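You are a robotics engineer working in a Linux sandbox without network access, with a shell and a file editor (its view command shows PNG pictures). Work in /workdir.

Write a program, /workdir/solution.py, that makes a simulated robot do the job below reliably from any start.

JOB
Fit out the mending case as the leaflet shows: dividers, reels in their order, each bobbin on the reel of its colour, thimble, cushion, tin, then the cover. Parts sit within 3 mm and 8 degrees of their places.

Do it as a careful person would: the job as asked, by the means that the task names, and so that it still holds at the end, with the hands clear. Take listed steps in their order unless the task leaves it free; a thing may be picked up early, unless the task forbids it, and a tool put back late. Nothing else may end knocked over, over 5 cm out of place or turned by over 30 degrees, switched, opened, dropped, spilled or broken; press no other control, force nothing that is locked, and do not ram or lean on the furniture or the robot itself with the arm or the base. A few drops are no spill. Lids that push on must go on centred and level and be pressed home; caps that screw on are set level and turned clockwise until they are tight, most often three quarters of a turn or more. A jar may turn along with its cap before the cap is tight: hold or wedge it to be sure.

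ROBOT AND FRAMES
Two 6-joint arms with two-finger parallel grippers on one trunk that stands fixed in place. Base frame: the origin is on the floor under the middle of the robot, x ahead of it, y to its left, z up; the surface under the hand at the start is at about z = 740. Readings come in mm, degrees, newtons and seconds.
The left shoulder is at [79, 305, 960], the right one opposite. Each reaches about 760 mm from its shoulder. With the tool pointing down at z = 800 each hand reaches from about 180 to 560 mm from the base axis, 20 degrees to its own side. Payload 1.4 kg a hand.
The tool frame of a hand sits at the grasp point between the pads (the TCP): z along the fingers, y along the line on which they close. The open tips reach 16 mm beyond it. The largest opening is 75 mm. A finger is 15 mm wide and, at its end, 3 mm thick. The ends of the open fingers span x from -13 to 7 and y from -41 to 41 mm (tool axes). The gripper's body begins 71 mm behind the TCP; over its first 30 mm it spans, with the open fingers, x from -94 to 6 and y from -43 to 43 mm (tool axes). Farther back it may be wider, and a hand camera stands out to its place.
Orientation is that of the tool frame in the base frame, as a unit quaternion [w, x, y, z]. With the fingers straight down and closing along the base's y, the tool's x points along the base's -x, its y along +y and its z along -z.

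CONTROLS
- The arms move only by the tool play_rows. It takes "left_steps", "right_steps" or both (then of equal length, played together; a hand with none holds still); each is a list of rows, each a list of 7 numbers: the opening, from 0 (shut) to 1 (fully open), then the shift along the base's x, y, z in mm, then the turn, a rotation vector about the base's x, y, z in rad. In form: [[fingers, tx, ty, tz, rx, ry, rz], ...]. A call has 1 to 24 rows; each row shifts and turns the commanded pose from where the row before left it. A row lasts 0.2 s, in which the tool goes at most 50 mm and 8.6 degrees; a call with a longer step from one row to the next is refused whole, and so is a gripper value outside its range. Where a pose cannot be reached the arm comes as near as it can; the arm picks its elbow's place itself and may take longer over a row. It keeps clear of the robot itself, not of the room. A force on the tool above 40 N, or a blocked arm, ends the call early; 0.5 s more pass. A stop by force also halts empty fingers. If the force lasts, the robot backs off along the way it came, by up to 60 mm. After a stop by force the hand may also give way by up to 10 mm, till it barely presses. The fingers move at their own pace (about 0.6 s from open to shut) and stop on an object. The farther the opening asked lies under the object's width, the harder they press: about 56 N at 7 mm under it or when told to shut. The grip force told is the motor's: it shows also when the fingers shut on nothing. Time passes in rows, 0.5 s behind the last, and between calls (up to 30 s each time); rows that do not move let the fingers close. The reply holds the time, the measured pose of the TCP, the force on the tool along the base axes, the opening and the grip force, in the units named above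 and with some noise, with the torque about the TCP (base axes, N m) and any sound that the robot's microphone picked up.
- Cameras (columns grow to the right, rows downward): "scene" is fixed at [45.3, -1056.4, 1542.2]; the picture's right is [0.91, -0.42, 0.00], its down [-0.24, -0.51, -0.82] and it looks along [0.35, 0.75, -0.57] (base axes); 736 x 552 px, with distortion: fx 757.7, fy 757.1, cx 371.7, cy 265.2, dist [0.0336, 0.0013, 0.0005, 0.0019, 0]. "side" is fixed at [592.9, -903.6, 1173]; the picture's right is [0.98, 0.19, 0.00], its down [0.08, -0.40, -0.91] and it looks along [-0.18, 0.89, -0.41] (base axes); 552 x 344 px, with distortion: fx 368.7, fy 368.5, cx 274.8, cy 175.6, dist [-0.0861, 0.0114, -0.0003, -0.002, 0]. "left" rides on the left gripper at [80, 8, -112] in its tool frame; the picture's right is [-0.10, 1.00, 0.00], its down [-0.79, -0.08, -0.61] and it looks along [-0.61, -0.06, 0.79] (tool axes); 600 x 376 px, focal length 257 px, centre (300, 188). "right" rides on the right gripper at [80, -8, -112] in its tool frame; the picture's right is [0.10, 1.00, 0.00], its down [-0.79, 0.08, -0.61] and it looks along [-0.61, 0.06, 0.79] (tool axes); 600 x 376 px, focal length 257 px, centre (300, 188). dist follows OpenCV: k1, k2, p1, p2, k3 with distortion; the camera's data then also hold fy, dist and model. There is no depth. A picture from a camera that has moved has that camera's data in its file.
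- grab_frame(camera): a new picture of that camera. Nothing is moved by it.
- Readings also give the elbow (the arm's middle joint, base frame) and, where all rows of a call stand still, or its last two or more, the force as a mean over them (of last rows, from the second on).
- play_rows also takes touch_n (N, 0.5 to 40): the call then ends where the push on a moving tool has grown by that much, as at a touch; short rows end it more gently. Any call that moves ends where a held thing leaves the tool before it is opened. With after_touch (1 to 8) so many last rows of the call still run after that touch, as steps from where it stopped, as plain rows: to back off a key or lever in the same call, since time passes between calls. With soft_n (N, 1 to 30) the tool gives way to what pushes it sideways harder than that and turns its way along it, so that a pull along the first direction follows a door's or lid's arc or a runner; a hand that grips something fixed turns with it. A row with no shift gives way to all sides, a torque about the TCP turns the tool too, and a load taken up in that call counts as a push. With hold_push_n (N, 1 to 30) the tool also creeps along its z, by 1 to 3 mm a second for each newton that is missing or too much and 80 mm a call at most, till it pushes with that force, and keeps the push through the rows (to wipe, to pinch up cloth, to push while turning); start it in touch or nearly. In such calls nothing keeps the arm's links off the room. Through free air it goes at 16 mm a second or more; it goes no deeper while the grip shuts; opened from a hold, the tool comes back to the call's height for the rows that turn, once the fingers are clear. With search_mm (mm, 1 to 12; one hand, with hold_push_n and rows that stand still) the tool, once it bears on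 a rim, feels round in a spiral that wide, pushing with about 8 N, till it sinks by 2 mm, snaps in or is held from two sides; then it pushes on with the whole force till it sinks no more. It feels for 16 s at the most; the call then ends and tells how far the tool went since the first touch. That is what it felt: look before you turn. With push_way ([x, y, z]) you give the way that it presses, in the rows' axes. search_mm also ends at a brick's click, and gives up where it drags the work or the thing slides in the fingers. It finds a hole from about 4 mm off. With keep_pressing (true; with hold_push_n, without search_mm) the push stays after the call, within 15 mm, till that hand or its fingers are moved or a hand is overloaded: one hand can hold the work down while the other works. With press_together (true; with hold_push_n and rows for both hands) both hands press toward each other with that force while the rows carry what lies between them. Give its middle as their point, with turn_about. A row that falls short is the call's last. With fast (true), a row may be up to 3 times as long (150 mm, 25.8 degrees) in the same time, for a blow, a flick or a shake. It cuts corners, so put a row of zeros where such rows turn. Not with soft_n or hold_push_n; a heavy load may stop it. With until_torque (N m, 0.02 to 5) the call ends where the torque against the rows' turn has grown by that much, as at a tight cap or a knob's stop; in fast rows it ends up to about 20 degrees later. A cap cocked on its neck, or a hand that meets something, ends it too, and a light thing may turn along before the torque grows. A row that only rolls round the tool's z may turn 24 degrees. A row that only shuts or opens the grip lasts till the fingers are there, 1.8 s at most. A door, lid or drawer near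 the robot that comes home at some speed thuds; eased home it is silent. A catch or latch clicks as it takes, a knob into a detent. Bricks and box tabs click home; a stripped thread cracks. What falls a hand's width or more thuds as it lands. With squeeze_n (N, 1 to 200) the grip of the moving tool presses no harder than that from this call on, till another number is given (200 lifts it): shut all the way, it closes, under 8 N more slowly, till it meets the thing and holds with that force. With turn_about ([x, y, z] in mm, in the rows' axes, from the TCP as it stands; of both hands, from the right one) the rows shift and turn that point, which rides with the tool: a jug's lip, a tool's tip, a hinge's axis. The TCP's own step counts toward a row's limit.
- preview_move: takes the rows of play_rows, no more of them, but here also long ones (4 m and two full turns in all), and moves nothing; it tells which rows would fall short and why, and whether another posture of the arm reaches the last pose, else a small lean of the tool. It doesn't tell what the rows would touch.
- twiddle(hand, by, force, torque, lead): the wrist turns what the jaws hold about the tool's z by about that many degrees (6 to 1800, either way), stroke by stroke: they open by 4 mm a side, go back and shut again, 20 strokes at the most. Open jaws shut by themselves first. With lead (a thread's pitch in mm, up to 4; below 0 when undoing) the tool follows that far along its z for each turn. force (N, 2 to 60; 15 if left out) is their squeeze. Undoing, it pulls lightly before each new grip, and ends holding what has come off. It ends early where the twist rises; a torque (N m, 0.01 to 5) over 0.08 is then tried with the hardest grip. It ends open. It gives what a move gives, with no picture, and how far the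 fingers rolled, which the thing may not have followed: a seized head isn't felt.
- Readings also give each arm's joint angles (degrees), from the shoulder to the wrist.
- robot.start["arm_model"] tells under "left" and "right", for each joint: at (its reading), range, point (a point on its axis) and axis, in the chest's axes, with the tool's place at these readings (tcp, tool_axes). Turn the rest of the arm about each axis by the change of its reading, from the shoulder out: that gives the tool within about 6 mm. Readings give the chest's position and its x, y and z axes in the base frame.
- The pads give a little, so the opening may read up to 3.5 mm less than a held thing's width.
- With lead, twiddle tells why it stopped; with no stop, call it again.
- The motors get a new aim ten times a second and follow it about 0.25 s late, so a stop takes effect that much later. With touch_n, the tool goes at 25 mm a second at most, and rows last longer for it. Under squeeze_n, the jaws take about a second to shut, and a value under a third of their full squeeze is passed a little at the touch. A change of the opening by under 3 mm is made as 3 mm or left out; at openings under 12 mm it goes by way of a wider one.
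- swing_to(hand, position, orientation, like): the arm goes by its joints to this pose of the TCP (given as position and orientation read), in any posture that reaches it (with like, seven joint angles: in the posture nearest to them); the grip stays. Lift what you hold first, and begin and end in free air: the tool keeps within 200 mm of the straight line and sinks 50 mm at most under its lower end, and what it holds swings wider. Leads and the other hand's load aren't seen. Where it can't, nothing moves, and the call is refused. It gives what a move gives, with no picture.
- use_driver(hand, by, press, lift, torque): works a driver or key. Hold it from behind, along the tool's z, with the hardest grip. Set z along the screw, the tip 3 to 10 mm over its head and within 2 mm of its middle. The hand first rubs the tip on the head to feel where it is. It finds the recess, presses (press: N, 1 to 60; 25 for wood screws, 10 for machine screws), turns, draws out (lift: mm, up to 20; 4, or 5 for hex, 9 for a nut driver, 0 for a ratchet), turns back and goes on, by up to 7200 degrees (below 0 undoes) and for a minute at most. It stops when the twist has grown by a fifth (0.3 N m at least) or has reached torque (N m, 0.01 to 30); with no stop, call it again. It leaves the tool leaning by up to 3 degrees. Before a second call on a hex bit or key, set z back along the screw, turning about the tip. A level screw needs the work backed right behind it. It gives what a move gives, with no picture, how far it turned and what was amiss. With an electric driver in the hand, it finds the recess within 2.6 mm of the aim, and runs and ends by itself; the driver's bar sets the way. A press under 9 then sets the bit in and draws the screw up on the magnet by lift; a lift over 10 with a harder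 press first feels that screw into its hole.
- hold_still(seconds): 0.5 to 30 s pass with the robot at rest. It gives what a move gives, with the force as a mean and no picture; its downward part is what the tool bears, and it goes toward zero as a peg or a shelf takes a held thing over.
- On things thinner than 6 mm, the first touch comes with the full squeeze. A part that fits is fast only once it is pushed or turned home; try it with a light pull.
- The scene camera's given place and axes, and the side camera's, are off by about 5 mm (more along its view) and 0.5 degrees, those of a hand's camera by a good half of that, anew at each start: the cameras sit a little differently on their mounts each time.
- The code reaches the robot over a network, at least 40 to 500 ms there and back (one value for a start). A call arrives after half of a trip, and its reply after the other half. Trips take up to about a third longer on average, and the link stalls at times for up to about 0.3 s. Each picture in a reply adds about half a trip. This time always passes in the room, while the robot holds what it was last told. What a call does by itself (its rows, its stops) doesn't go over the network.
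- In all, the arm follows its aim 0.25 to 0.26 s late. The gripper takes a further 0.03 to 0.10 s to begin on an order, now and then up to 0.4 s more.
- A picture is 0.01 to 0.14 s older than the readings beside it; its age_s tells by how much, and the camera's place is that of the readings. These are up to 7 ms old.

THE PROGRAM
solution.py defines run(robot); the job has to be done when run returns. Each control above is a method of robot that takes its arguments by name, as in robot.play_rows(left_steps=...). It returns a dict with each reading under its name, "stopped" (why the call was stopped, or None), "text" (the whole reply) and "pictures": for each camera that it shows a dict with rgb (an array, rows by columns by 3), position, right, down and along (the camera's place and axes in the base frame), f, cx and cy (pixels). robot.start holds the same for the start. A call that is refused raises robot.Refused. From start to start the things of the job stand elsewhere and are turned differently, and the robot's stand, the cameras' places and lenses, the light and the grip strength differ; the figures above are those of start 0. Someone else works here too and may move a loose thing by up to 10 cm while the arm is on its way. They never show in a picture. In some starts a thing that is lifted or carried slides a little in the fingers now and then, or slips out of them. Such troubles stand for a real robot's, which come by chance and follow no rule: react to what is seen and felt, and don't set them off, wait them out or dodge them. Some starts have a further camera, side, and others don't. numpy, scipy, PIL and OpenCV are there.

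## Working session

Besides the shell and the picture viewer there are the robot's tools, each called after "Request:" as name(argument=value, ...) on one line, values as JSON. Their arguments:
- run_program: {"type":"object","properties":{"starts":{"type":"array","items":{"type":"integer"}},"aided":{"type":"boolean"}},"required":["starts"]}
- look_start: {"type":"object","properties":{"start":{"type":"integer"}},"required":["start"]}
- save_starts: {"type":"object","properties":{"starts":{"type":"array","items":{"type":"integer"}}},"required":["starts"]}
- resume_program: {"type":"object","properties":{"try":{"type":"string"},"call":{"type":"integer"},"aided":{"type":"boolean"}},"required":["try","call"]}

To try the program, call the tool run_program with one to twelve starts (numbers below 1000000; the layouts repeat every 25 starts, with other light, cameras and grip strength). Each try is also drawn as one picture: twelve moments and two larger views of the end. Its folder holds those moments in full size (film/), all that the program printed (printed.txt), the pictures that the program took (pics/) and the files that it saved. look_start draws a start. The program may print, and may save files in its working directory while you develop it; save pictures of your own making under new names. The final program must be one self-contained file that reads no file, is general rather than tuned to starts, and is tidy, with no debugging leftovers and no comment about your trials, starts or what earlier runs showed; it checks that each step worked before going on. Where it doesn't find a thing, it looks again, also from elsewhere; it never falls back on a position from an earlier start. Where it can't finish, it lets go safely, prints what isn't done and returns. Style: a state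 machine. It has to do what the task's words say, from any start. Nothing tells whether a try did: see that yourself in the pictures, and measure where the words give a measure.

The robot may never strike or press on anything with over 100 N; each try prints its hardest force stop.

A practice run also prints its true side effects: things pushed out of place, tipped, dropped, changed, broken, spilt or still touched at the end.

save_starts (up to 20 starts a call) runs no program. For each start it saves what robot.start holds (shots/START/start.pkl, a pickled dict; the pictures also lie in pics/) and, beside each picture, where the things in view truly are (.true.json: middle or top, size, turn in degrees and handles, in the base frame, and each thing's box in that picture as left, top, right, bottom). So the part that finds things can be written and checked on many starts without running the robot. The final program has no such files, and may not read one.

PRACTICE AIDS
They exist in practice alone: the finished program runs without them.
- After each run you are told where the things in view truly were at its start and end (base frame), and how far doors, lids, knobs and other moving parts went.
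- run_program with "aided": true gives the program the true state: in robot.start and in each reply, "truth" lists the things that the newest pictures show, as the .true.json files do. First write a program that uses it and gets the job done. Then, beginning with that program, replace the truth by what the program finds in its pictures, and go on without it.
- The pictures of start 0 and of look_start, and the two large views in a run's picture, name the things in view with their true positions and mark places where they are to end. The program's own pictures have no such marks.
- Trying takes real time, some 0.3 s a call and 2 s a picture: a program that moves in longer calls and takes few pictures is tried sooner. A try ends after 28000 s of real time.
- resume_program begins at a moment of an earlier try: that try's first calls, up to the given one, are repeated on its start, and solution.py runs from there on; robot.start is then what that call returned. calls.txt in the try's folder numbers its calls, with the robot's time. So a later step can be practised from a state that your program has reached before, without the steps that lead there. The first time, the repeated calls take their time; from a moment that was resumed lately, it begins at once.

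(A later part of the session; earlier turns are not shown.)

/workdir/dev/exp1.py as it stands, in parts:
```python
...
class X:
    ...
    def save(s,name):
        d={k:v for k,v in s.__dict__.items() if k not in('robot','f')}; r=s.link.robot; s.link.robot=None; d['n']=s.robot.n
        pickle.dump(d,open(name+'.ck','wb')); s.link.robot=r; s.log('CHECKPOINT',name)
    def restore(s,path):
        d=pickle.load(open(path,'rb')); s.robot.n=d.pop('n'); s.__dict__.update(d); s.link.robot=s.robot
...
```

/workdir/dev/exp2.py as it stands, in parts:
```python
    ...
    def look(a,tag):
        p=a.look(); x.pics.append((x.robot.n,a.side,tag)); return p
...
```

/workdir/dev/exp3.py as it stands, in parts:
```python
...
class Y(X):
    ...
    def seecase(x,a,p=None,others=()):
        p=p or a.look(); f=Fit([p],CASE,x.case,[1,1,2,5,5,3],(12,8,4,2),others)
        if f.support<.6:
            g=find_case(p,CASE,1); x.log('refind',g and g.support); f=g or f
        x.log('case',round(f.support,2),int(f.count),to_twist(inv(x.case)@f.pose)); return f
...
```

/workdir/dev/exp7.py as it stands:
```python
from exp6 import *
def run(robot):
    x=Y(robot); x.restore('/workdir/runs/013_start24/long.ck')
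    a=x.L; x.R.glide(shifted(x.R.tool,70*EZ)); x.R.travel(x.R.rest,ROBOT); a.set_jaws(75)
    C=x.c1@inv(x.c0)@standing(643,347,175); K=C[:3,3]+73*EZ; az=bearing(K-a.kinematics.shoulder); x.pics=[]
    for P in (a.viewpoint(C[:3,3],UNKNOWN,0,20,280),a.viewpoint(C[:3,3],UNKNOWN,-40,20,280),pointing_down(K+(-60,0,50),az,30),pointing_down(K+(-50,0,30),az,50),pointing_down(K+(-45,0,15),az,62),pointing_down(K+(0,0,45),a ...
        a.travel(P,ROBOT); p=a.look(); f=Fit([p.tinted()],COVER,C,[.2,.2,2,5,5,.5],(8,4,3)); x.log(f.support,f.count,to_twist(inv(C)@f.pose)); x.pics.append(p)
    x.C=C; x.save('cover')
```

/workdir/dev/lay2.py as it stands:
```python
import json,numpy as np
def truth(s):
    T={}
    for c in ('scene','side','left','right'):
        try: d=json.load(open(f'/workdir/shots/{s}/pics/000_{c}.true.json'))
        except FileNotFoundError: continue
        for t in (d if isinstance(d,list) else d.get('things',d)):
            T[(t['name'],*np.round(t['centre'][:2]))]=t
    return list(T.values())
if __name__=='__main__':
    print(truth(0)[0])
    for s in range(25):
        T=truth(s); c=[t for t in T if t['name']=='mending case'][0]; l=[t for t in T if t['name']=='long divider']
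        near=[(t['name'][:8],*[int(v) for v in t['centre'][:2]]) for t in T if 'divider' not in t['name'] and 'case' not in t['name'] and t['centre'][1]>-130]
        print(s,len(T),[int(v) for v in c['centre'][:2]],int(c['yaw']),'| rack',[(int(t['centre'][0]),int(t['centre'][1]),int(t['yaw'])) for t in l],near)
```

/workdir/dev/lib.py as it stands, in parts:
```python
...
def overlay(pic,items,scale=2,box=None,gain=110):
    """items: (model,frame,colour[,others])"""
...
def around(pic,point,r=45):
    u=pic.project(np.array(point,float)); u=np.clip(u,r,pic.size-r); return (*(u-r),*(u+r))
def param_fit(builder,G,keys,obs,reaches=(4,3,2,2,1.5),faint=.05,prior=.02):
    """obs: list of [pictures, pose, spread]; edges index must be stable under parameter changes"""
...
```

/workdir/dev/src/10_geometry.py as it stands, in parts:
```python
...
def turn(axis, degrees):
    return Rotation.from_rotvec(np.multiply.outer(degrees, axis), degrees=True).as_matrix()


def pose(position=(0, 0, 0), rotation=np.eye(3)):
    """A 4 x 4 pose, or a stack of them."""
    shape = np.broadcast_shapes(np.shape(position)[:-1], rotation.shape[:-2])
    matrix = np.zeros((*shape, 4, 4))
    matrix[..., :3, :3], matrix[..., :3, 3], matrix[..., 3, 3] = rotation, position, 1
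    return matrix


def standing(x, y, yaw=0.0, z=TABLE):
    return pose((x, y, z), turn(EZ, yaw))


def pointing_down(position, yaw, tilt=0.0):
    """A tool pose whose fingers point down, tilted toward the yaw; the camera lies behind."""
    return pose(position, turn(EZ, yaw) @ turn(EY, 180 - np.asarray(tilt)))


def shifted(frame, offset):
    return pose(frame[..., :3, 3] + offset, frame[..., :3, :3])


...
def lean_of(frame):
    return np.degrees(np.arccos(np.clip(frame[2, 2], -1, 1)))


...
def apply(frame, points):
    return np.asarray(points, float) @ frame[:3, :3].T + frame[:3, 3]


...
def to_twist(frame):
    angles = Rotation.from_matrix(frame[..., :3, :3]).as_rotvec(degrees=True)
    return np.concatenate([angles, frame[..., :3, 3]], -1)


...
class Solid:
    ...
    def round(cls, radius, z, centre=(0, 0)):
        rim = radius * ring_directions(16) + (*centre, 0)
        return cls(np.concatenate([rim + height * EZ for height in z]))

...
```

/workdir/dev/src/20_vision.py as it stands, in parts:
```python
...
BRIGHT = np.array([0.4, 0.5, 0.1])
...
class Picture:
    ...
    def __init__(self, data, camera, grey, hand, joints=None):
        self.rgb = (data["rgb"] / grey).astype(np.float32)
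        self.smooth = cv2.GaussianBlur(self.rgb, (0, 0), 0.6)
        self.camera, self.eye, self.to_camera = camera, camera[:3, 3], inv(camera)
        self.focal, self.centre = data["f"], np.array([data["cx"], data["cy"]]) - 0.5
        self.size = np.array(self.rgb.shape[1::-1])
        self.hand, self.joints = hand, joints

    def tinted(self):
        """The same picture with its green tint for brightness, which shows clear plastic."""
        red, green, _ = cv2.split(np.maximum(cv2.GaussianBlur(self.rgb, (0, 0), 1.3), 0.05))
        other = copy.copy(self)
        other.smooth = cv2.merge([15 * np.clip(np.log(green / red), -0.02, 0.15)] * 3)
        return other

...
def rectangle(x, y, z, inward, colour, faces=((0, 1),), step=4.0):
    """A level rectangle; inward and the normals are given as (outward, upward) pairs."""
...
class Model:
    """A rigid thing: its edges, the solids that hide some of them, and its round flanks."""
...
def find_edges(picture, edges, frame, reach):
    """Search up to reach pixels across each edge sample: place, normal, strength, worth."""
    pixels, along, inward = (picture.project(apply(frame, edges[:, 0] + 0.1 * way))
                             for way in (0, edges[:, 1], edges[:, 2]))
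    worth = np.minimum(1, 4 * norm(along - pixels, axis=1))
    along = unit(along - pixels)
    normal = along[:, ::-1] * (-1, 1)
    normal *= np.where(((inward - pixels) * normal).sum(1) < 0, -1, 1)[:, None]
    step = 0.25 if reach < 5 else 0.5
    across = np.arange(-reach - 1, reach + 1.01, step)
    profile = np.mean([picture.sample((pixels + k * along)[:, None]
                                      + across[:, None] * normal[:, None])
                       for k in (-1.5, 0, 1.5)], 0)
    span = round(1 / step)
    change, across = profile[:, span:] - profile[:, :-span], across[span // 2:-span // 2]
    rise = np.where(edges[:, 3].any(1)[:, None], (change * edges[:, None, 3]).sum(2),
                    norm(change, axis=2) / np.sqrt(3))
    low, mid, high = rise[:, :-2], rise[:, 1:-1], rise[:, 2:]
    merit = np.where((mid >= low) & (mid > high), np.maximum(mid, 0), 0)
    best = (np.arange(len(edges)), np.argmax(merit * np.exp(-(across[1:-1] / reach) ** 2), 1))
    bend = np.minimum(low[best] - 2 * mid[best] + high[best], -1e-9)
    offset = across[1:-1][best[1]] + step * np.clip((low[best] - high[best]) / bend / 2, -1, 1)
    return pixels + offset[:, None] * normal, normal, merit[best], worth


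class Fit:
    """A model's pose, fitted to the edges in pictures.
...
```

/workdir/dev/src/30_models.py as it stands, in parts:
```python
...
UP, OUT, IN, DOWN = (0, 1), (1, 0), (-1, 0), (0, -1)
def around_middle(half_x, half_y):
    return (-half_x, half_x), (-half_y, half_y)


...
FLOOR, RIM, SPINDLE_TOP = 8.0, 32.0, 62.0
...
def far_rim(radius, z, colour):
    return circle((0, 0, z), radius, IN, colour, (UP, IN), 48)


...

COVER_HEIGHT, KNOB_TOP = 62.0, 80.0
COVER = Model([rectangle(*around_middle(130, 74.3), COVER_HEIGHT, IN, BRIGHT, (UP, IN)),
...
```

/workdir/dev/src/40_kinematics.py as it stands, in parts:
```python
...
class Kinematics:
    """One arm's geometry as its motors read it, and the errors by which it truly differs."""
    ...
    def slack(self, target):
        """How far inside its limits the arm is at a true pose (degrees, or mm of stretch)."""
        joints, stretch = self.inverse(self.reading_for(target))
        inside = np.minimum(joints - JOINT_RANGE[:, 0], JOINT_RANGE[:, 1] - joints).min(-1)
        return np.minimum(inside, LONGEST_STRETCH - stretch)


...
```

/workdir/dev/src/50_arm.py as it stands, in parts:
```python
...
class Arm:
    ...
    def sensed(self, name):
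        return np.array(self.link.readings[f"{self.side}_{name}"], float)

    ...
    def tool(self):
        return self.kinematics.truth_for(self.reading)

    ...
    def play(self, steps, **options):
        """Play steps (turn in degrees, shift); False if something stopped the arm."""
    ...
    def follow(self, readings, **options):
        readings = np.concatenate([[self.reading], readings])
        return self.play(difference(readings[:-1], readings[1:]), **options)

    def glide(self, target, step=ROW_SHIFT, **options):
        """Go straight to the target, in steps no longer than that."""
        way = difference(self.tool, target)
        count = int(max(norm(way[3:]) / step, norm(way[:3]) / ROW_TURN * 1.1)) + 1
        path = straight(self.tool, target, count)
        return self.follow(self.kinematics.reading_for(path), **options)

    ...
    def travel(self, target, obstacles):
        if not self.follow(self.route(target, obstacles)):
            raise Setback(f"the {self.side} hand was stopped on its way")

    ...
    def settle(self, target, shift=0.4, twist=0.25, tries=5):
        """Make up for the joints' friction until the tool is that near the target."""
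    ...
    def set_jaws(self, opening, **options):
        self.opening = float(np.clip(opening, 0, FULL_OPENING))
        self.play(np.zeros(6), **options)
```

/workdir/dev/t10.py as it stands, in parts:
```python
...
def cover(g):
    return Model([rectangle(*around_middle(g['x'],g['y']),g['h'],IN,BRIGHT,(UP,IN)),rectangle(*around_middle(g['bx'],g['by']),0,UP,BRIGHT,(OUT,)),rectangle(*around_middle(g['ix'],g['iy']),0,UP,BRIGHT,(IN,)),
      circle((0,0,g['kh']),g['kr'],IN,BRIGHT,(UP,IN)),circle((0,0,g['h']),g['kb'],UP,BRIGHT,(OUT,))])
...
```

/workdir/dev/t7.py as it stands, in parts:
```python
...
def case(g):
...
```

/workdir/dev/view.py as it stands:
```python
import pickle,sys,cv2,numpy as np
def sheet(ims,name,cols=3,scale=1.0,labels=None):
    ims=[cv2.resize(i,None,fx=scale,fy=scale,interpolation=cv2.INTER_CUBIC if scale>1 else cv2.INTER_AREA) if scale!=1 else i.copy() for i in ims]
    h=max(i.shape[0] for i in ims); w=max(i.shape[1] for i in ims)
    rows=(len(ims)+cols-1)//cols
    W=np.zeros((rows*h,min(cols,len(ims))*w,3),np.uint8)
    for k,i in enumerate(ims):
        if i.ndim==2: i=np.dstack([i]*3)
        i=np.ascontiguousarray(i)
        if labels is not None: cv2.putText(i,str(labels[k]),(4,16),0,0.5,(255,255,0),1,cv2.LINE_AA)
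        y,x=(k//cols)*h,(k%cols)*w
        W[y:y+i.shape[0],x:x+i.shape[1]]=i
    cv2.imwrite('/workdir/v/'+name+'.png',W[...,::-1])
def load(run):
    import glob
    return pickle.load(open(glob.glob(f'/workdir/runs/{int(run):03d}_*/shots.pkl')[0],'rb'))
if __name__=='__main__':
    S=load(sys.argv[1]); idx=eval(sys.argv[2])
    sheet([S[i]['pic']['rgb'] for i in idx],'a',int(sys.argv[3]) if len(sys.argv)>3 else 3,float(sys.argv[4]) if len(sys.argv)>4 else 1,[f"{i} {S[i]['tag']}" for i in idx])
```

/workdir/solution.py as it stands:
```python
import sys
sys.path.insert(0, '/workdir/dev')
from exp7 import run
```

View /workdir/v/a.png

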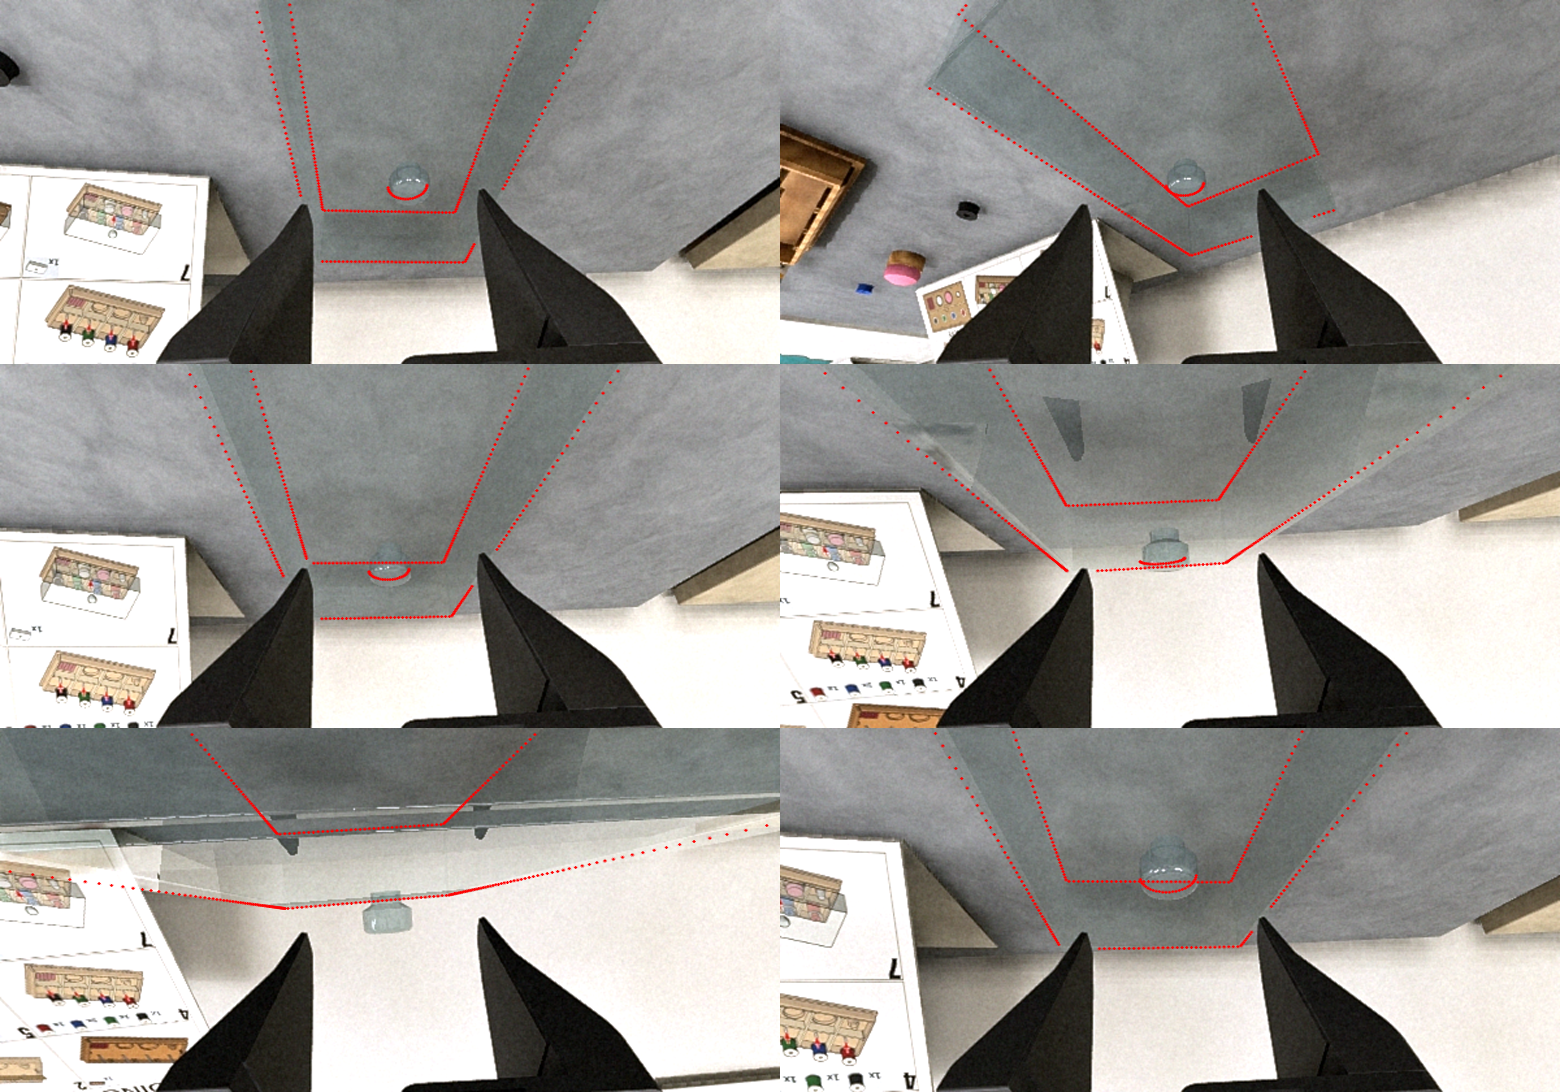

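```bash
cd /workdir/dev; python3 - <<'E'
s=open('src/20_vision.py').read()
s=s.replace("""        self.hand, self.joints = hand, joints
""","""        self.hand, self.joints = hand, joints
        self.smear = (-1.5, 0, 1.5)
""")
s=s.replace("""        other.smooth = cv2.merge""","""        other.smear = range(-12, 13, 2)
        other.smooth = cv2.merge""")
s=s.replace("for k in (-1.5, 0, 1.5)], 0)","for k in picture.smear], 0)")
open('src/20_vision.py','w').write(s)
E
cat > t20.py <<'E'
from exp7 import *
d=pickle.load(open('../runs/015_start24/cover.ck','rb')); C=d['C']; P=d['pics']
for p in P: p.smear=(-1.5,0,1.5)
def build(G):
    return Model([rectangle(*around_middle(G['x'],G['y']), G['h'], IN, BRIGHT, (UP, IN),8),
               rectangle(*around_middle(G['xo'],G['yo']), 0, UP, BRIGHT, (OUT,),8),
               rectangle(*around_middle(G['xi'],G['yi']), 0, UP, BRIGHT, (IN,),8)])
G=dict(x=130,y=74.3,h=62,xo=130,yo=74,xi=128,yi=72.3)
T=[p.tinted() for p in P]
m=build(G)
for t in T:
    f=Fit([t],m,C,[.2,.2,2,5,5,.5],(8,4,3),faint=.03); print(round(f.support,2),f.count,to_twist(inv(C)@f.pose))
f=Fit([T[i] for i in(0,1,2,5)],m,C,[.01,.01,2,5,5,.01],(8,4,3),faint=.03); print(f.support,to_twist(inv(C)@f.pose))
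G=param_fit(build,G,list(G),[[[T[i] for i in(0,1,2,5)],f.pose,np.array([.01,.01,2,5,5,.01])]],(4,4,3),.03)
prof=lambda r,z:[(s*r*np.array([-np.sin(a),np.cos(a),0])+z*EZ) for s in(-1,1)]
ims=[]
for i in(3,4,5):
    p=P[i]; e=apply(inv(f.pose),p.eye); a=np.arctan2(e[1],e[0])
    pts=np.array(sum([prof(r,z) for r,z in((8,62),(8,68),(13.5,72),(13.5,82),(12,84))],[]))
    ims.append(overlay(p,[(pts,f.pose,(255,0,0))],7,around(p,apply(f.pose,(0,0,73)),35),100))
ims+=[cv2.resize(np.clip(T[i].smooth*150+50,0,255).astype(np.uint8)[:280,50:540],None,fx=1,fy=1) for i in(0,1,5)]
sheet(ims,'a',3)
E
python3 t20.py
```

```text
0.42 52.0 [-0.05 -0.   -0.35 -1.64 -1.33  0.2 ]
0.56 65.0 [-0.04  0.01 -0.21 -4.91  0.05  0.02]
0.46 58.0 [-0.06 -0.01  0.05 -2.93 -1.92  0.08]
0.46 61.72530396114699 [ 0.    0.02  1.07 -0.41 -2.2  -0.17]
0.42 55.15953383126281 [-0.04 -0.08 -0.39  1.87 -1.98 -0.16]
0.41 43.0 [-0.01 -0.01  0.55 -0.76  0.02  0.12]
0.35443037974683544 [-0.   -0.   -0.44 -2.88 -0.99  0.  ]
median 0.562 {'x': 126.45, 'y': 74.58, 'h': 63.6, 'xo': 129.75, 'yo': 74.54, 'xi': 131.54, 'yi': 73.33}
```

View /workdir/v/a.png

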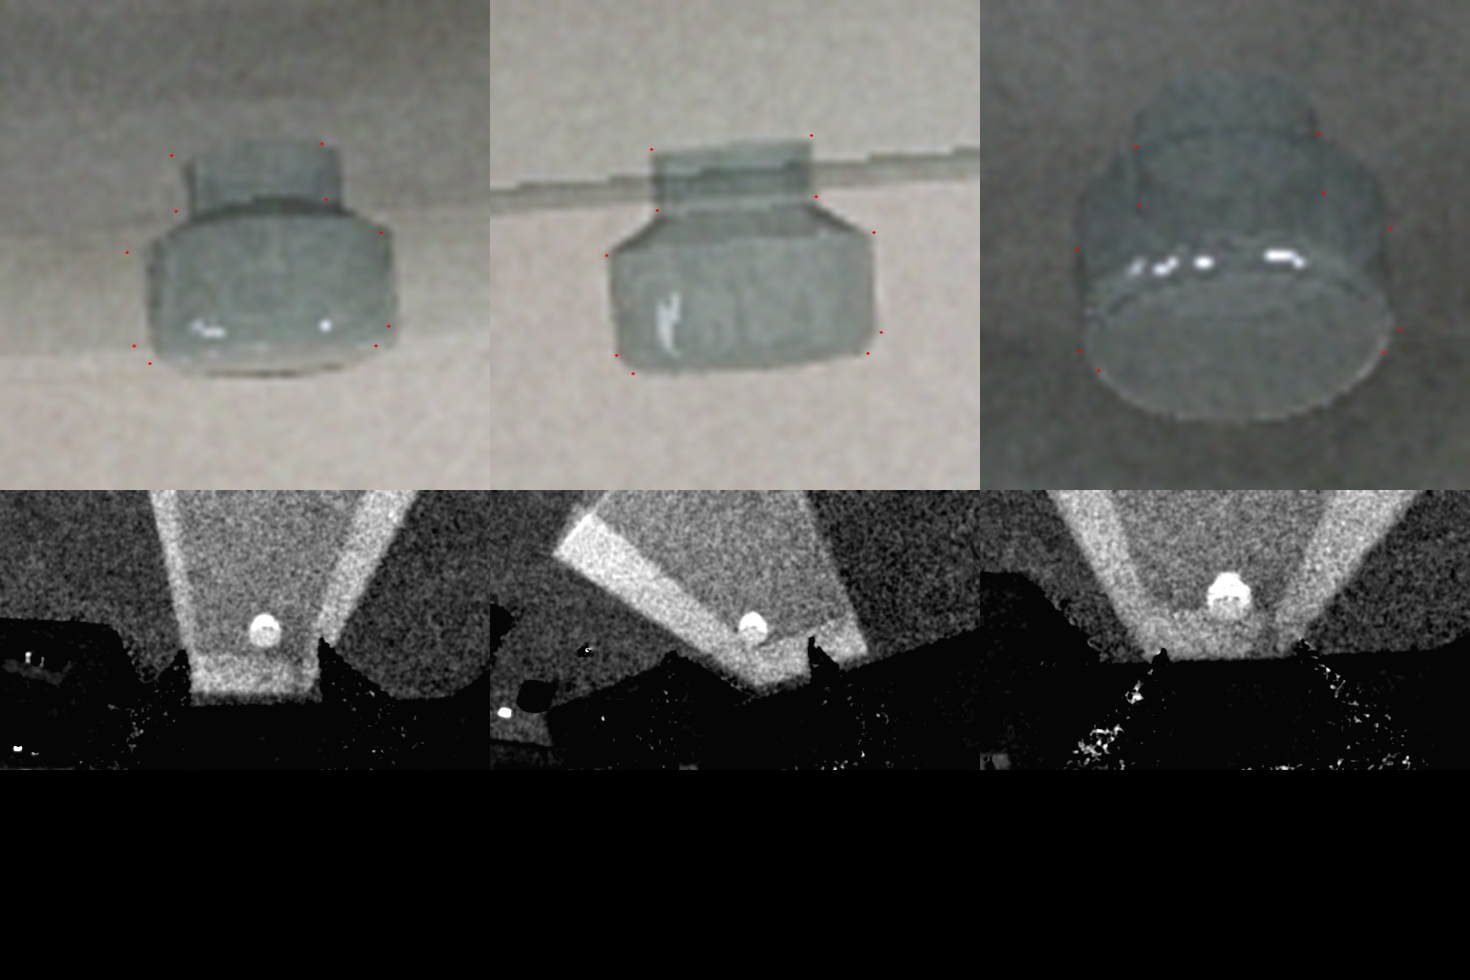

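```bash
cd /workdir/dev; python3 - <<'E'
s=open('src/30_models.py').read()
i=s.index('COVER_HEIGHT, KNOB_TOP')
s=s[:i]+'''COVER_HEIGHT, KNOB_TOP = 62.0, 84.0
COVER = Model([rectangle(*around_middle(130, 74.3), COVER_HEIGHT, IN, BRIGHT, (UP, IN), 8),
               rectangle(*around_middle(130, 74), 0, UP, BRIGHT, (OUT,), 8),
               rectangle(*around_middle(128, 72.3), 0, UP, BRIGHT, (IN,), 8)])
KNOB = Model([far_rim(12.3, 83.3, BRIGHT)], flanks=[((13, 72), (13, 82), BRIGHT)])
'''
open('src/30_models.py','w').write(s)
E
cat > exp8.py <<'E'
from exp7 import *
def knobpic(p):
    q=p.tinted(); q.smear=p.smear; r,g,_=cv2.split(np.maximum(p.smooth,.05)); q.smooth=cv2.merge([5*np.clip(np.log(g/r),0,.3)]*3); return q
def seecover(x,p,C,spread,tag):
    k=Fit([knobpic(p)],KNOB,C,[.01,.01,.01,4,4,.5],(8,4,3),faint=.05)
    f=Fit([p.tinted()],COVER,k.pose,spread,(8,4,3),faint=.03); x.log(tag,'knob',round(k.support,2),to_twist(inv(C)@k.pose)[3:],'cover',round(f.support,2),to_twist(inv(C)@f.pose)); return f.pose
def run(robot):
    x=Y(robot); x.restore('/workdir/runs/015_start24/cover.ck'); a=x.L; C=x.C; x.pics=[]
    grip=inv(C)@pointing_down(C[:3,3]+75*EZ,5,32)@pose((-1,0,-10)); a.set_jaws(50)
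    for h in(25,0):
        p=a.look(); C=seecover(x,p,C,[.2,.2,2,.5,.5,.3],'table'); P=shifted(C@grip,h*EZ); a.glide(P,15); x.st(a,'at',P)
    p=a.look(); C=seecover(x,p,C,[.2,.2,2,.5,.5,.3],'table'); x.pics.append((p,C))
    a.set_jaws(0); x.st(a,'shut',P); x.grip=inv(C)@a.tool
    a.glide(shifted(P,30*EZ),8); x.st(a,'up'); p=a.look(); H=seecover(x,p,a.tool@inv(x.grip),[1,1,1,1,1,1],'held'); x.pics.append((p,H))
    a.glide(shifted(P,(-30,0,95)),20); p=a.look(); H=seecover(x,p,a.tool@inv(x.grip),[1,1,1,1,1,1],'held'); x.pics.append((p,H))
    seat=max((pose((0,0,FLOOR),turn(EZ,y)) for y in(0,180)),key=lambda s:a.kinematics.slack(x.case@s@x.grip)); G=x.case@seat@x.grip; x.log('slack',a.kinematics.slack(G))
    a.follow(a.arc(a.tool,shifted(G,85*EZ))); p=a.look(); x.case=x.seecase(a,p).pose; H=seecover(x,p,a.tool@inv(x.grip),[1,1,1,1,1,1],'held'); x.pics.append((p,H))
    G=x.case@seat@x.grip; a.glide(shifted(G,32*EZ),12); p=a.look(); x.case=x.seecase(a,p).pose; H=seecover(x,p,a.tool@inv(x.grip),[1,1,1,1,1,1],'held'); x.pics.append((p,H))
    x.seat=seat; x.save('over')
    for d in((0,0,0),(0,0,1),(0,0,-1),(0,0,2),(0,0,-2),(3,0,0),(-3,0,0),(0,3,0),(0,-3,0)):
        G=x.case@seat@standing(*d,28)@x.grip; a.glide(G,10); a.settle(G,1.2,.4,3); T=a.tool; x.log('---',d,to_twist(inv(x.case@seat)@T@inv(x.grip)))
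        a.play([[0,0,0,0,0,-3]]*4+[[0]*6]); x.st(a,'down12',T); a.glide(shifted(T,5*EZ),5); x.case=x.seecase(a).pose
    G=x.case@seat@standing(0,0,0,28)@x.grip; a.glide(G,10); a.settle(G,1.2,.4,3)
    for k in range(6): a.play([[0,0,0,0,0,-3]]*2+[[0]*6]); x.st(a,'down',x.case@seat@x.grip)
    a.glide(shifted(a.tool,3*EZ)); a.set_jaws(45); a.glide(shifted(a.tool,50*EZ),20); p=a.look(); x.pics.append((p,x.case@seat)); a.travel(a.rest,ROBOT); x.save('on')
E
sed -i 's/exp7/exp8/' ../solution.py; python3 -c "import exp8"
```

```text
(no output)
```

Request:
resume_program(try="015_start24", call=248)

```text
start 24: the program ran to its end; ended at 327 s after 95 calls; force stops 0; side effects: none; picture: runs/016_start24/film.png
truly, at the start (base frame, mm): mending case middle [453.0, 32.0, 771.0], turned -84.0 degrees; long divider middle [413.0, 357.0, 758.0], turned -76.0 degrees; short divider middle [297.0, 329.0, 758.0], turned -76.0 degrees; short divider middle [336.0, 338.0, 758.0], turned -76.0 degrees; short divider middle [375.0, 348.0, 758.0], turned -76.0 degrees; red cotton reel middle [298.0, -37.0, 759.0], turned -16.0 degrees; red bobbin middle [288.0, -347.0, 746.0], turned -172.0 degrees; blue cotton reel middle [468.0, -378.0, 759.0], turned -1.0 degrees; blue bobbin middle [583.0, -292.0, 746.0], turned 10.0 degrees; green cotton reel middle [386.0, -249.0, 759.0], turned 42.0 degrees; green bobbin middle [320.0, -82.0, 746.0], turned -88.0 degrees; black cotton reel middle [258.0, 35.0, 759.0], turned 13.0 degrees; black bobbin middle [597.0, 83.0, 746.0], turned 81.0 degrees; thimble middle [345.0, -313.0, 751.0], turned -142.0 degrees; pin cushion middle [594.0, -109.0, 760.0], turned 165.0 degrees; button tin middle [472.0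, -217.0, 763.0], turned 98.0 degrees
truly, at the end (base frame, mm): mending case middle [428.0, -32.0, 771.0], turned -92.0 degrees; long divider middle [428.0, -32.0, 760.0], turned -92.0 degrees; short divider middle [297.0, 329.0, 758.0], turned -77.0 degrees; short divider middle [336.0, 338.0, 758.0], turned -77.0 degrees; short divider middle [375.0, 348.0, 758.0], turned -77.0 degrees; red cotton reel middle [298.0, -37.0, 759.0], turned -16.0 degrees; red bobbin middle [288.0, -347.0, 746.0], turned -172.0 degrees; blue cotton reel middle [468.0, -378.0, 759.0], turned -1.0 degrees; blue bobbin middle [583.0, -292.0, 746.0], turned 10.0 degrees; green cotton reel middle [386.0, -249.0, 759.0], turned 42.0 degrees; green bobbin middle [320.0, -82.0, 746.0], turned -88.0 degrees; black cotton reel middle [258.0, 35.0, 759.0], turned 13.0 degrees; black bobbin middle [597.0, 83.0, 746.0], turned 81.0 degrees; thimble middle [345.0, -313.0, 751.0], turned -142.0 degrees; pin cushion middle [594.0, -109.0, 760.0], turned 165.0 degrees; button tin middle [472.0, -217.0, 763.0], turned 98.0 degrees
```

```bash
cd /workdir/dev; cat ../runs/016_start24/log.txt | sed 's/  */ /g'; python3 -c "
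from exp8 import *
d=pickle.load(open('../runs/016_start24/on.ck','rb'))
sheet([overlay(p,[(COVER,C,(255,0,0)),(KNOB,C,(255,255,0))],1.2,(0,0,600,280),130) for p,C in d['pics']],'a',2)"
```

```text
251 table knob 0.61 [-0.5 -0.68 -0.01] cover 0.56 [-0. 0.03 0.16 -0.61 -0.45 0.09]
252 at [-0.05 0.2 0.2 0.57 0.11 -0.68] F [-8.5 -0.7 0.2] w 49.7 
254 table knob 0.48 [ 0.61 -1.07 -0.03] cover 0.55 [-0.01 0.04 1.25 0.57 -1.1 0.06]
255 at [ 0.04 0.21 -0.09 -0.15 -1.09 0.4 ] F [1.5 0.3 0.1] w 49.7 
257 table knob 0.54 [-1.01 0.87 0.05] cover 0.29 [-0.01 0.01 0.27 -1. 0.87 0.07]
258 shut [ 0.04 0.21 -0.09 -0.36 -0.4 -0.4 ] F [ 1.6 -0.3 1.2] w 24.8 
259 up [627.49 356.5 847.07] F [-7.4 -0.2 -3.4] w 24.8 
261 held knob 0.46 [ 0.06 -0.6 0. ] cover 0.43 [-0.1 -0.1 -1.08 -0.09 -0.28 0.39]
264 held knob 0.26 [-0.66 -0.47 0.03] cover 0.36 [-0.34 -0.05 -0.73 -0.7 -0.44 0.1 ]
264 slack 58.50171956018191
267 case 0.91 236 [ 0.38 0.28 -0.02 0.14 0.83 1.64]
267 held knob 0.49 [ 0.97 -0.01 -0.04] cover 0.39 [ 0.3 0.55 -0.69 1.05 0.46 -0.16]
270 case 0.91 267 [-0.25 0. -0.22 1.05 -1.63 -0.51]
270 held knob 0.64 [ 0.55 -0.87 -0.01] cover 0.23 [-0.11 0.13 0.21 0.58 -0.55 0.16]
270 CHECKPOINT over
271 --- (0, 0, 0) [-0.25 0.03 -0.03 0.1 -0.48 28.88]
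272 down12 [-0.26 0.08 0.06 0.08 -1.06 -7.99] F [-1.6 3.9 3.4] w 24.8 
275 case 0.94 273 [ 0.12 -0.06 0.06 0.22 0.44 0.17]
278 --- (0, 0, 1) [ 0.04 -0.11 0.87 -0.19 0.9 27.48]
279 down12 [ -0.28 0.06 0.66 0.7 -1.23 -10.43] F [ 0.4 1. -1.3] w 24.8 
282 case 0.91 265 [ 0.13 -0.02 0.16 -1.25 1.28 0.02]
285 --- (0, 0, -1) [ 0.18 0.06 -1.14 0.13 0.69 28.27]
286 down12 [-0.39 -0.17 -0.21 -0.19 -1.76 -7.44] F [ 0.9 -1.2 3.5] w 24.8 
289 case 0.94 272 [-0.1 -0. 0.08 -0.15 -0.04 0.03]
292 --- (0, 0, 2) [-0.19 -0.12 2.23 -0.47 -0.15 27.96]
293 down12 [-0.26 0.08 0.06 0.38 -0.85 -8.99] F [-3.9 2.2 -3.1] w 24.8 
296 case 0.88 262 [-0.05 0.03 -0.11 0.2 -0.16 0.18]
298 --- (0, 0, -2) [-0.08 -0.19 -1.92 0.34 0.11 27.98]
299 down12 [-0.42 0.04 -0.09 0.25 0.31 -8.09] F [-1.5 1.3 8.5] w 24.8 
302 case 0.94 274 [ 0.05 -0.08 -0.08 0.69 -0.41 -0.27]
306 --- (3, 0, 0) [-0.1 0.07 -0.14 2.94 -0.35 28.2 ]
307 down12 [-0.26 0.04 -0.09 0.58 -1.15 -7.69] F [0.3 0.8 6.6] w 24.8 
310 case 0.91 265 [ 0.09 0.02 -0.01 0.58 -0.22 0.21]
312 --- (-3, 0, 0) [-0.18 -0.1 -0.09 -2.09 -0.55 28.18]
313 down12 [-0.44 -0.12 0.63 1.39 -1.34 -8.87] F [ 2.2 -0.1 2.2] w 24.8 
316 case 0.9 260 [-0.01 -0.02 0.03 -0.87 0.24 -0.05]
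317 --- (0, 3, 0) [-0. -0.27 -0.08 1.17 3.55 28.02]
318 down12 [-0.79 -0.55 0.06 1.05 -2.86 -7.67] F [-0.8 1.2 1. ] w 24.8 
321 case 0.9 269 [-0.08 -0.03 0.07 -0.16 0.19 -0.23]
323 --- (0, -3, 0) [-0.14 -0.04 -0.04 -0.21 -3.63 27.81]
324 down12 [-0.54 0.13 0.06 0.3 -1.97 -7.63] F [2. 0.5 4.7] w 24.8 
327 case 0.9 257 [ 0.07 0.05 -0.24 0.84 -0.75 0.38]
332 down [-0.44 -0.08 0.03 -0.99 0.22 22.84] F [-1.2 0.6 -2.7] w 24.8 
333 down [-0.76 -0.27 -0. 0.32 0.22 20.57] F [ 1.7 -0.2 3.4] w 24.8 
334 down [-1.43 -0.21 -0.19 -0.81 -1.03 18.85] F [-3.6 5.8 11.5] w 24.8 
335 down [-1.56 0.04 -0.17 -1. -1.24 17.55] F [-5.4 7.5 18.6] w 24.8 
336 down [-2.15 0.08 -0.17 -0.46 -2.56 15.94] F [-6.8 8.8 25.7] w 24.8 
337 down [-1.28 -0.11 0.13 0.44 -2.14 -3.18] F [0.2 0.3 5.1] w 24.8 
343 CHECKPOINT on
```

View /workdir/v/a.png

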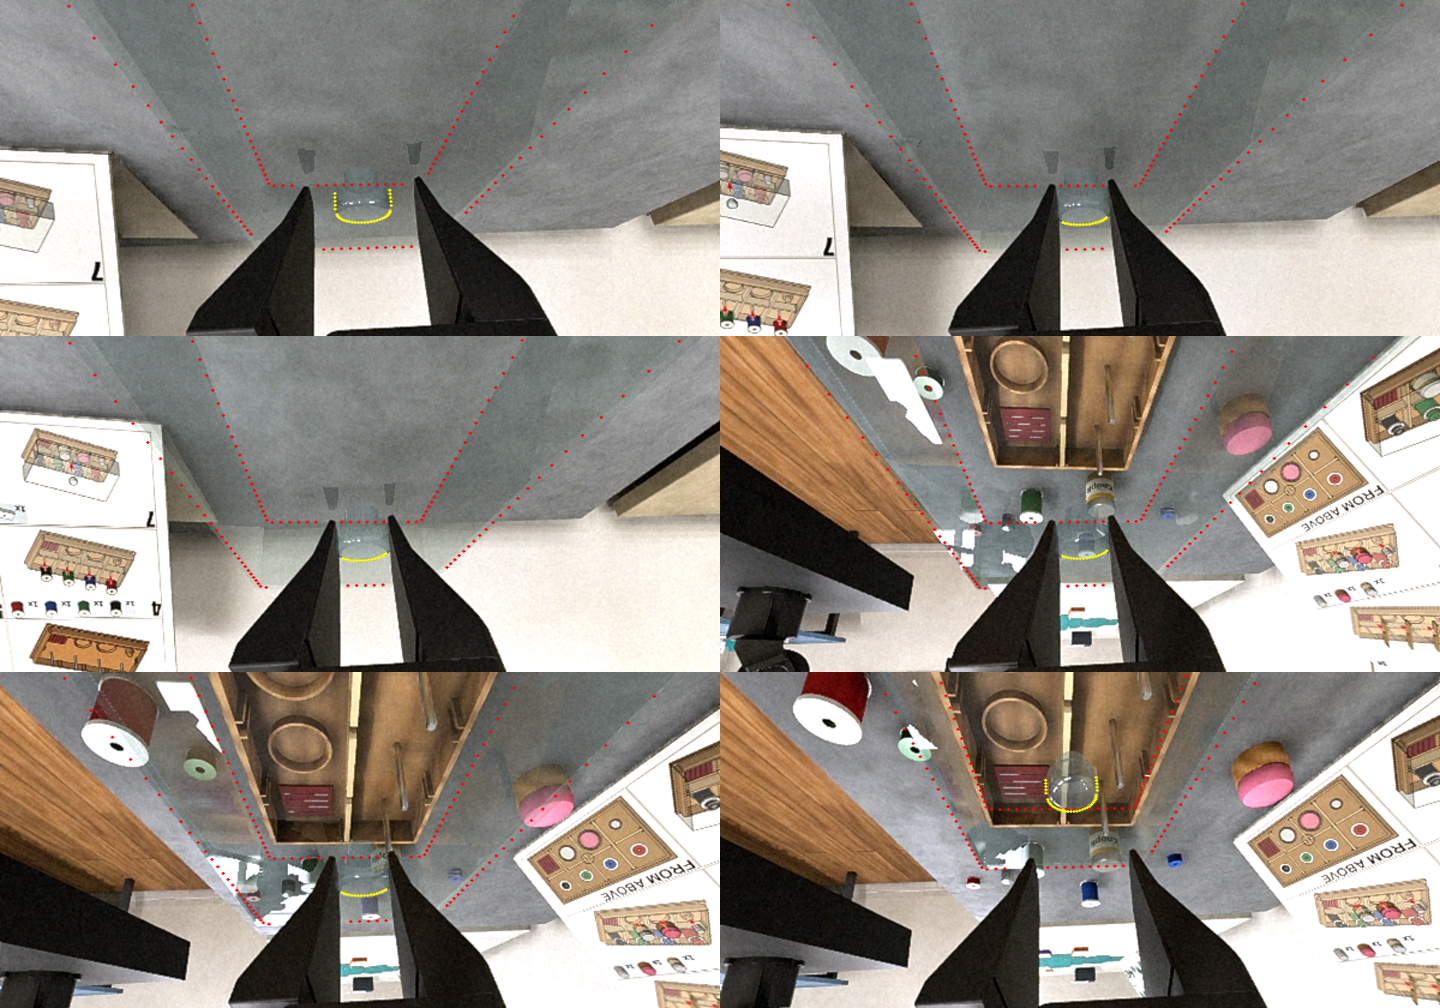

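```bash
cd /workdir/dev
cat > t21.py <<'E'
from lib import *
from lay2 import truth
out=[]
for s in range(25):
    for t in truth(s):
        if 'divider' in t['name'] or 'case' in t['name']: continue
        c=np.array(t['centre'][:2]); r=min(norm(c-(60,300)),norm(c-(60,-300)))
        out.append((int(r),s,t['name'],*c.astype(int).tolist()))
out.sort(reverse=True); print(out[:26]); print(np.percentile([o[0] for o in out],[0,5,25,50,75,90]))
K=Kinematics(-1)
for z in(6,14,30,75):
  row=[]
  for tilt in(0,10,20,30,35,40,45,50,55,60):
    best=(0,0)
    for dy in range(-60,61,10):
        r=np.arange(400,780,2.); P=pointing_down(np.c_[60+r,-300+0*r,740+z+0*r],dy,tilt)@pose((-1,0,-12)); ok=K.slack(P)>0
        if ok.any() and r[ok].max()>best[0]: best=(int(r[ok].max()),dy)
    row.append((tilt,*best))
  print(z,row)
E
python3 t21.py
```

```text
[(702, 15, 'black bobbin', 761, -250), (700, 23, 'green bobbin', 711, 42), (699, 19, 'blue cotton reel', 731, -104), (693, 12, 'blue cotton reel', 745, 190), (690, 21, 'pin cushion', 685, -7), (689, 8, 'pin cushion', 738, -173), (689, 4, 'pin cushion', 730, -137), (665, 13, 'green cotton reel', 722, -231), (660, 10, 'red cotton reel', 716, -219), (657, 8, 'black bobbin', 658, -26), (653, 21, 'button tin', 678, -88), (652, 15, 'blue cotton reel', 661, -47), (648, 18, 'blue cotton reel', 639, -8), (648, 13, 'blue cotton reel', 650, -31), (647, 23, 'blue cotton reel', 684, -126), (645, 5, 'red bobbin', 641, 19), (639, 4, 'green bobbin', 699, -290), (638, 0, 'blue bobbin', 685, -167), (637, 3, 'green bobbin', 646, 50), (625, 18, 'black cotton reel', 646, 80), (621, 17, 'pin cushion', 674, -394), (615, 19, 'red bobbin', 624, -54), (614, 16, 'thimble', 661, -170), (614, 1, 'blue bobbin', 639, -94), (613, 17, 'blue bobbin', 669, -225), (612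, 19, 'green bobbin', 663, -193)]
[208.  285.  356.5 450.  527.  598. ]
6 [(0, 500, -60), (10, 524, -60), (20, 568, -10), (30, 612, -10), (35, 634, 0), (40, 654, 0), (45, 672, 0), (50, 690, 0), (55, 706, 0), (60, 720, 0)]
14 [(0, 500, -60), (10, 524, -60), (20, 568, -10), (30, 612, 0), (35, 634, 0), (40, 654, 0), (45, 672, 0), (50, 690, 0), (55, 706, 0), (60, 720, 0)]
30 [(0, 498, -60), (10, 522, -60), (20, 566, -10), (30, 610, -10), (35, 632, 0), (40, 652, 0), (45, 672, 0), (50, 690, 0), (55, 706, 0), (60, 722, 0)]
75 [(0, 490, -60), (10, 514, -60), (20, 558, -10), (30, 604, 0), (35, 626, 0), (40, 648, 0), (45, 668, 0), (50, 688, 0), (55, 706, 0), (60, 722, 0)]
```

```bash
cd /workdir/dev; cat > exp9.py <<'E'
from exp8 import *
def run(robot):
    x=Y(robot); x.restore('/workdir/runs/013_start24/long.ck'); x.pics=[]
    a=x.R; x.L.travel(x.L.rest,ROBOT); a.glide(shifted(a.tool,70*EZ)); a.set_jaws(30)
    for tilt,z in((50,26),(60,48),(75,82)):
        P=pointing_down((620,-530,TABLE+z),-22,tilt); a.travel(shifted(P,70*EZ),ROBOT); a.glide(P,15); 
        for k in range(14):
            a.play([[0,0,0,0,0,-1.5]]*2); T=a.tool; x.log(tilt,'tcp z',round(T[2,3]-TABLE,1),'tilt',round(180-lean_of(T),1),'corner',round(apply(T,(96.6,0,-99.2))[2]-TABLE,1),round(apply(T,(110.6,0,-117.4))[2]-TABLE,1),'tip',round(apply(T,(6,0,16))[2]-TABLE,1),a.sensed('ft_force'),a.sensed('wrist_torque'))
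            if abs(a.sensed('ft_force')[2])>13: break
        a.glide(shifted(P,70*EZ))
    a.travel(pointing_down((480,-40,900),0,0),ROBOT); x.L.set_jaws(75)
    x.L.travel(pointing_down((440,140,1000),-90,48),ROBOT); x.pics.append((x.L.look(),a.tool)); x.save('cam')
E
sed -i 's/exp8/exp9/' ../solution.py; python3 -c "import exp9"
```

```text
(no output)
```

Request:
resume_program(try="013_start24", call=227)

```text
start 24: the program ran to its end; ended at 267 s after 43 calls; force stops 0; side effects: none; picture: runs/017_start24/film.png
truly, at the start (base frame, mm): mending case middle [453.0, 32.0, 771.0], turned -84.0 degrees; long divider middle [413.0, 357.0, 758.0], turned -76.0 degrees; short divider middle [297.0, 329.0, 758.0], turned -76.0 degrees; short divider middle [336.0, 338.0, 758.0], turned -76.0 degrees; short divider middle [375.0, 348.0, 758.0], turned -76.0 degrees; red cotton reel middle [298.0, -37.0, 759.0], turned -16.0 degrees; red bobbin middle [288.0, -347.0, 746.0], turned -172.0 degrees; blue cotton reel middle [468.0, -378.0, 759.0], turned -1.0 degrees; blue bobbin middle [583.0, -292.0, 746.0], turned 10.0 degrees; green cotton reel middle [386.0, -249.0, 759.0], turned 42.0 degrees; green bobbin middle [320.0, -82.0, 746.0], turned -88.0 degrees; black cotton reel middle [258.0, 35.0, 759.0], turned 13.0 degrees; black bobbin middle [597.0, 83.0, 746.0], turned 81.0 degrees; thimble middle [345.0, -313.0, 751.0], turned -142.0 degrees; pin cushion middle [594.0, -109.0, 760.0], turned 165.0 degrees; button tin middle [472.0, -217.0, 763.0], turned 98.0 degrees
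truly, at the end (base frame, mm): mending case middle [428.0, -32.0, 771.0], turned -91.0 degrees; long divider middle [428.0, -32.0, 760.0], turned -91.0 degrees; short divider middle [297.0, 329.0, 758.0], turned -77.0 degrees; short divider middle [336.0, 338.0, 758.0], turned -77.0 degrees; short divider middle [375.0, 348.0, 758.0], turned -77.0 degrees; red cotton reel middle [298.0, -37.0, 759.0], turned -16.0 degrees; red bobbin middle [288.0, -347.0, 746.0], turned -172.0 degrees; blue cotton reel middle [468.0, -378.0, 759.0], turned -1.0 degrees; blue bobbin middle [583.0, -292.0, 746.0], turned 10.0 degrees; green cotton reel middle [386.0, -249.0, 759.0], turned 42.0 degrees; green bobbin middle [320.0, -82.0, 746.0], turned -88.0 degrees; black cotton reel middle [258.0, 35.0, 759.0], turned 13.0 degrees; black bobbin middle [597.0, 83.0, 746.0], turned 81.0 degrees; thimble middle [345.0, -313.0, 751.0], turned -142.0 degrees; pin cushion middle [594.0, -109.0, 760.0], turned 165.0 degrees; button tin middle [472.0, -217.0, 763.0], turned 98.0 degrees
```

```bash
cd /workdir/dev; cat ../runs/017_start24/log.txt | sed 's/  */ /g'; python3 -c "
from exp9 import *
d=pickle.load(open('../runs/017_start24/cam.ck','rb'))
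sheet([overlay(p,[(np.concatenate([s.corners for s in (PALM,*WRIST_BODY)]),C,(255,0,0)),(np.array([(96.6,y,-99.2) for y in(-29,13)]+[(110.6,y,-117.4) for y in(-29,13)]),C,(255,255,0))],2,(0,0,600,376),170) for p,C in d['pics']],'a',2)"
```

```text
233 50 tcp z 25.9 tilt 50.0 corner 15.6 16.6 tip 11.0 [ 1.2 -0.4 1.5] [0.04 0.06 0.02]
234 50 tcp z 22.9 tilt 49.9 corner 13.0 14.0 tip 8.0 [-1.5 0. 0.9] [0.03 0.03 0.02]
235 50 tcp z 20.1 tilt 49.9 corner 10.2 11.2 tip 5.2 [-1.3 0.7 0.9] [-0.01 0. -0.01]
236 50 tcp z 15.6 tilt 50.0 corner 5.3 6.2 tip 0.7 [ 0.2 -0.4 0.4] [ 0.03 0.02 -0.03]
237 50 tcp z 14.4 tilt 49.9 corner 4.4 5.5 tip -0.5 [-5. 2.2 3.9] [-0.04 0.03 -0.02]
238 50 tcp z 13.5 tilt 49.9 corner 3.6 4.6 tip -1.4 [-4.1 1.7 8.4] [-0.05 0.13 -0.1 ]
239 50 tcp z 12.2 tilt 49.8 corner 2.5 3.6 tip -2.7 [-11.9 4.9 14.4] [-0.16 0.14 -0.18]
243 60 tcp z 48.1 tilt 60.2 corner 13.5 10.4 tip 34.9 [-1.6 0.9 0.5] [0.03 0.03 0.02]
244 60 tcp z 45.4 tilt 60.3 corner 10.7 7.5 tip 32.3 [-1.4 0.7 1.1] [0.04 0.02 0.01]
245 60 tcp z 43.0 tilt 60.2 corner 8.5 5.4 tip 29.9 [-1.8 0.8 1.3] [0.04 0.04 0. ]
246 60 tcp z 40.1 tilt 60.3 corner 5.3 2.1 tip 27.0 [0.3 0.1 0.6] [-0.02 0.04 0. ]
247 60 tcp z 36.3 tilt 60.2 corner 1.7 -1.4 tip 23.1 [-3.1 0.3 2. ] [ 0. 0.01 -0.01]
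248 60 tcp z 34.0 tilt 60.3 corner -0.7 -3.8 tip 20.9 [ 1.6 -1.1 -1.1] [ 0.03 0.05 -0.01]
249 60 tcp z 30.3 tilt 60.2 corner -4.2 -7.3 tip 17.2 [-3.9 2.6 3.1] [-0.02 -0.09 0.01]
250 60 tcp z 27.4 tilt 60.2 corner -7.1 -10.2 tip 14.2 [-2.1 0.8 1.6] [ 0.02 -0.01 0. ]
251 60 tcp z 26.2 tilt 60.1 corner -8.1 -11.2 tip 13.0 [-4.4 1.7 6.6] [ 0.25 0.73 -0.05]
252 60 tcp z 24.5 tilt 59.8 corner -9.0 -12.0 tip 11.3 [-5.5 2.4 12.7] [0.7 1.69 0.06]
253 60 tcp z 23.3 tilt 59.7 corner -10.0 -12.9 tip 10.0 [-7.7 3. 18.5] [1.11 2.67 0.05]
257 75 tcp z 79.5 tilt 75.0 corner 11.8 3.0 tip 69.5 [-3.7 1.4 1.7] [ 0.01 -0.08 0.01]
258 75 tcp z 77.3 tilt 75.2 corner 9.4 0.5 tip 67.4 [-0.4 0.2 0.4] [0.01 0.05 0.03]
259 75 tcp z 72.9 tilt 75.2 corner 5.0 -3.9 tip 63.0 [ 3. -1.9 -1. ] [0.03 0.05 0. ]
260 75 tcp z 70.2 tilt 75.1 corner 2.2 -6.6 tip 60.3 [-1. 1. 0.7] [-0.02 0.01 0.01]
261 75 tcp z 67.7 tilt 75.1 corner -0.1 -8.9 tip 57.7 [-2.1 0.7 0.9] [0.06 0. 0.02]
262 75 tcp z 65.3 tilt 75.2 corner -2.6 -11.5 tip 55.4 [-3.1 0.4 3.9] [0.28 0.67 0.12]
263 75 tcp z 64.3 tilt 75.1 corner -3.6 -12.5 tip 54.4 [-7.8 3.5 12.7] [0.74 1.82 0.14]
264 75 tcp z 63.5 tilt 75.0 corner -4.1 -12.9 tip 53.6 [-10.9 4.1 20.4] [1.3 3.16 0.02]
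270 CHECKPOINT cam
```

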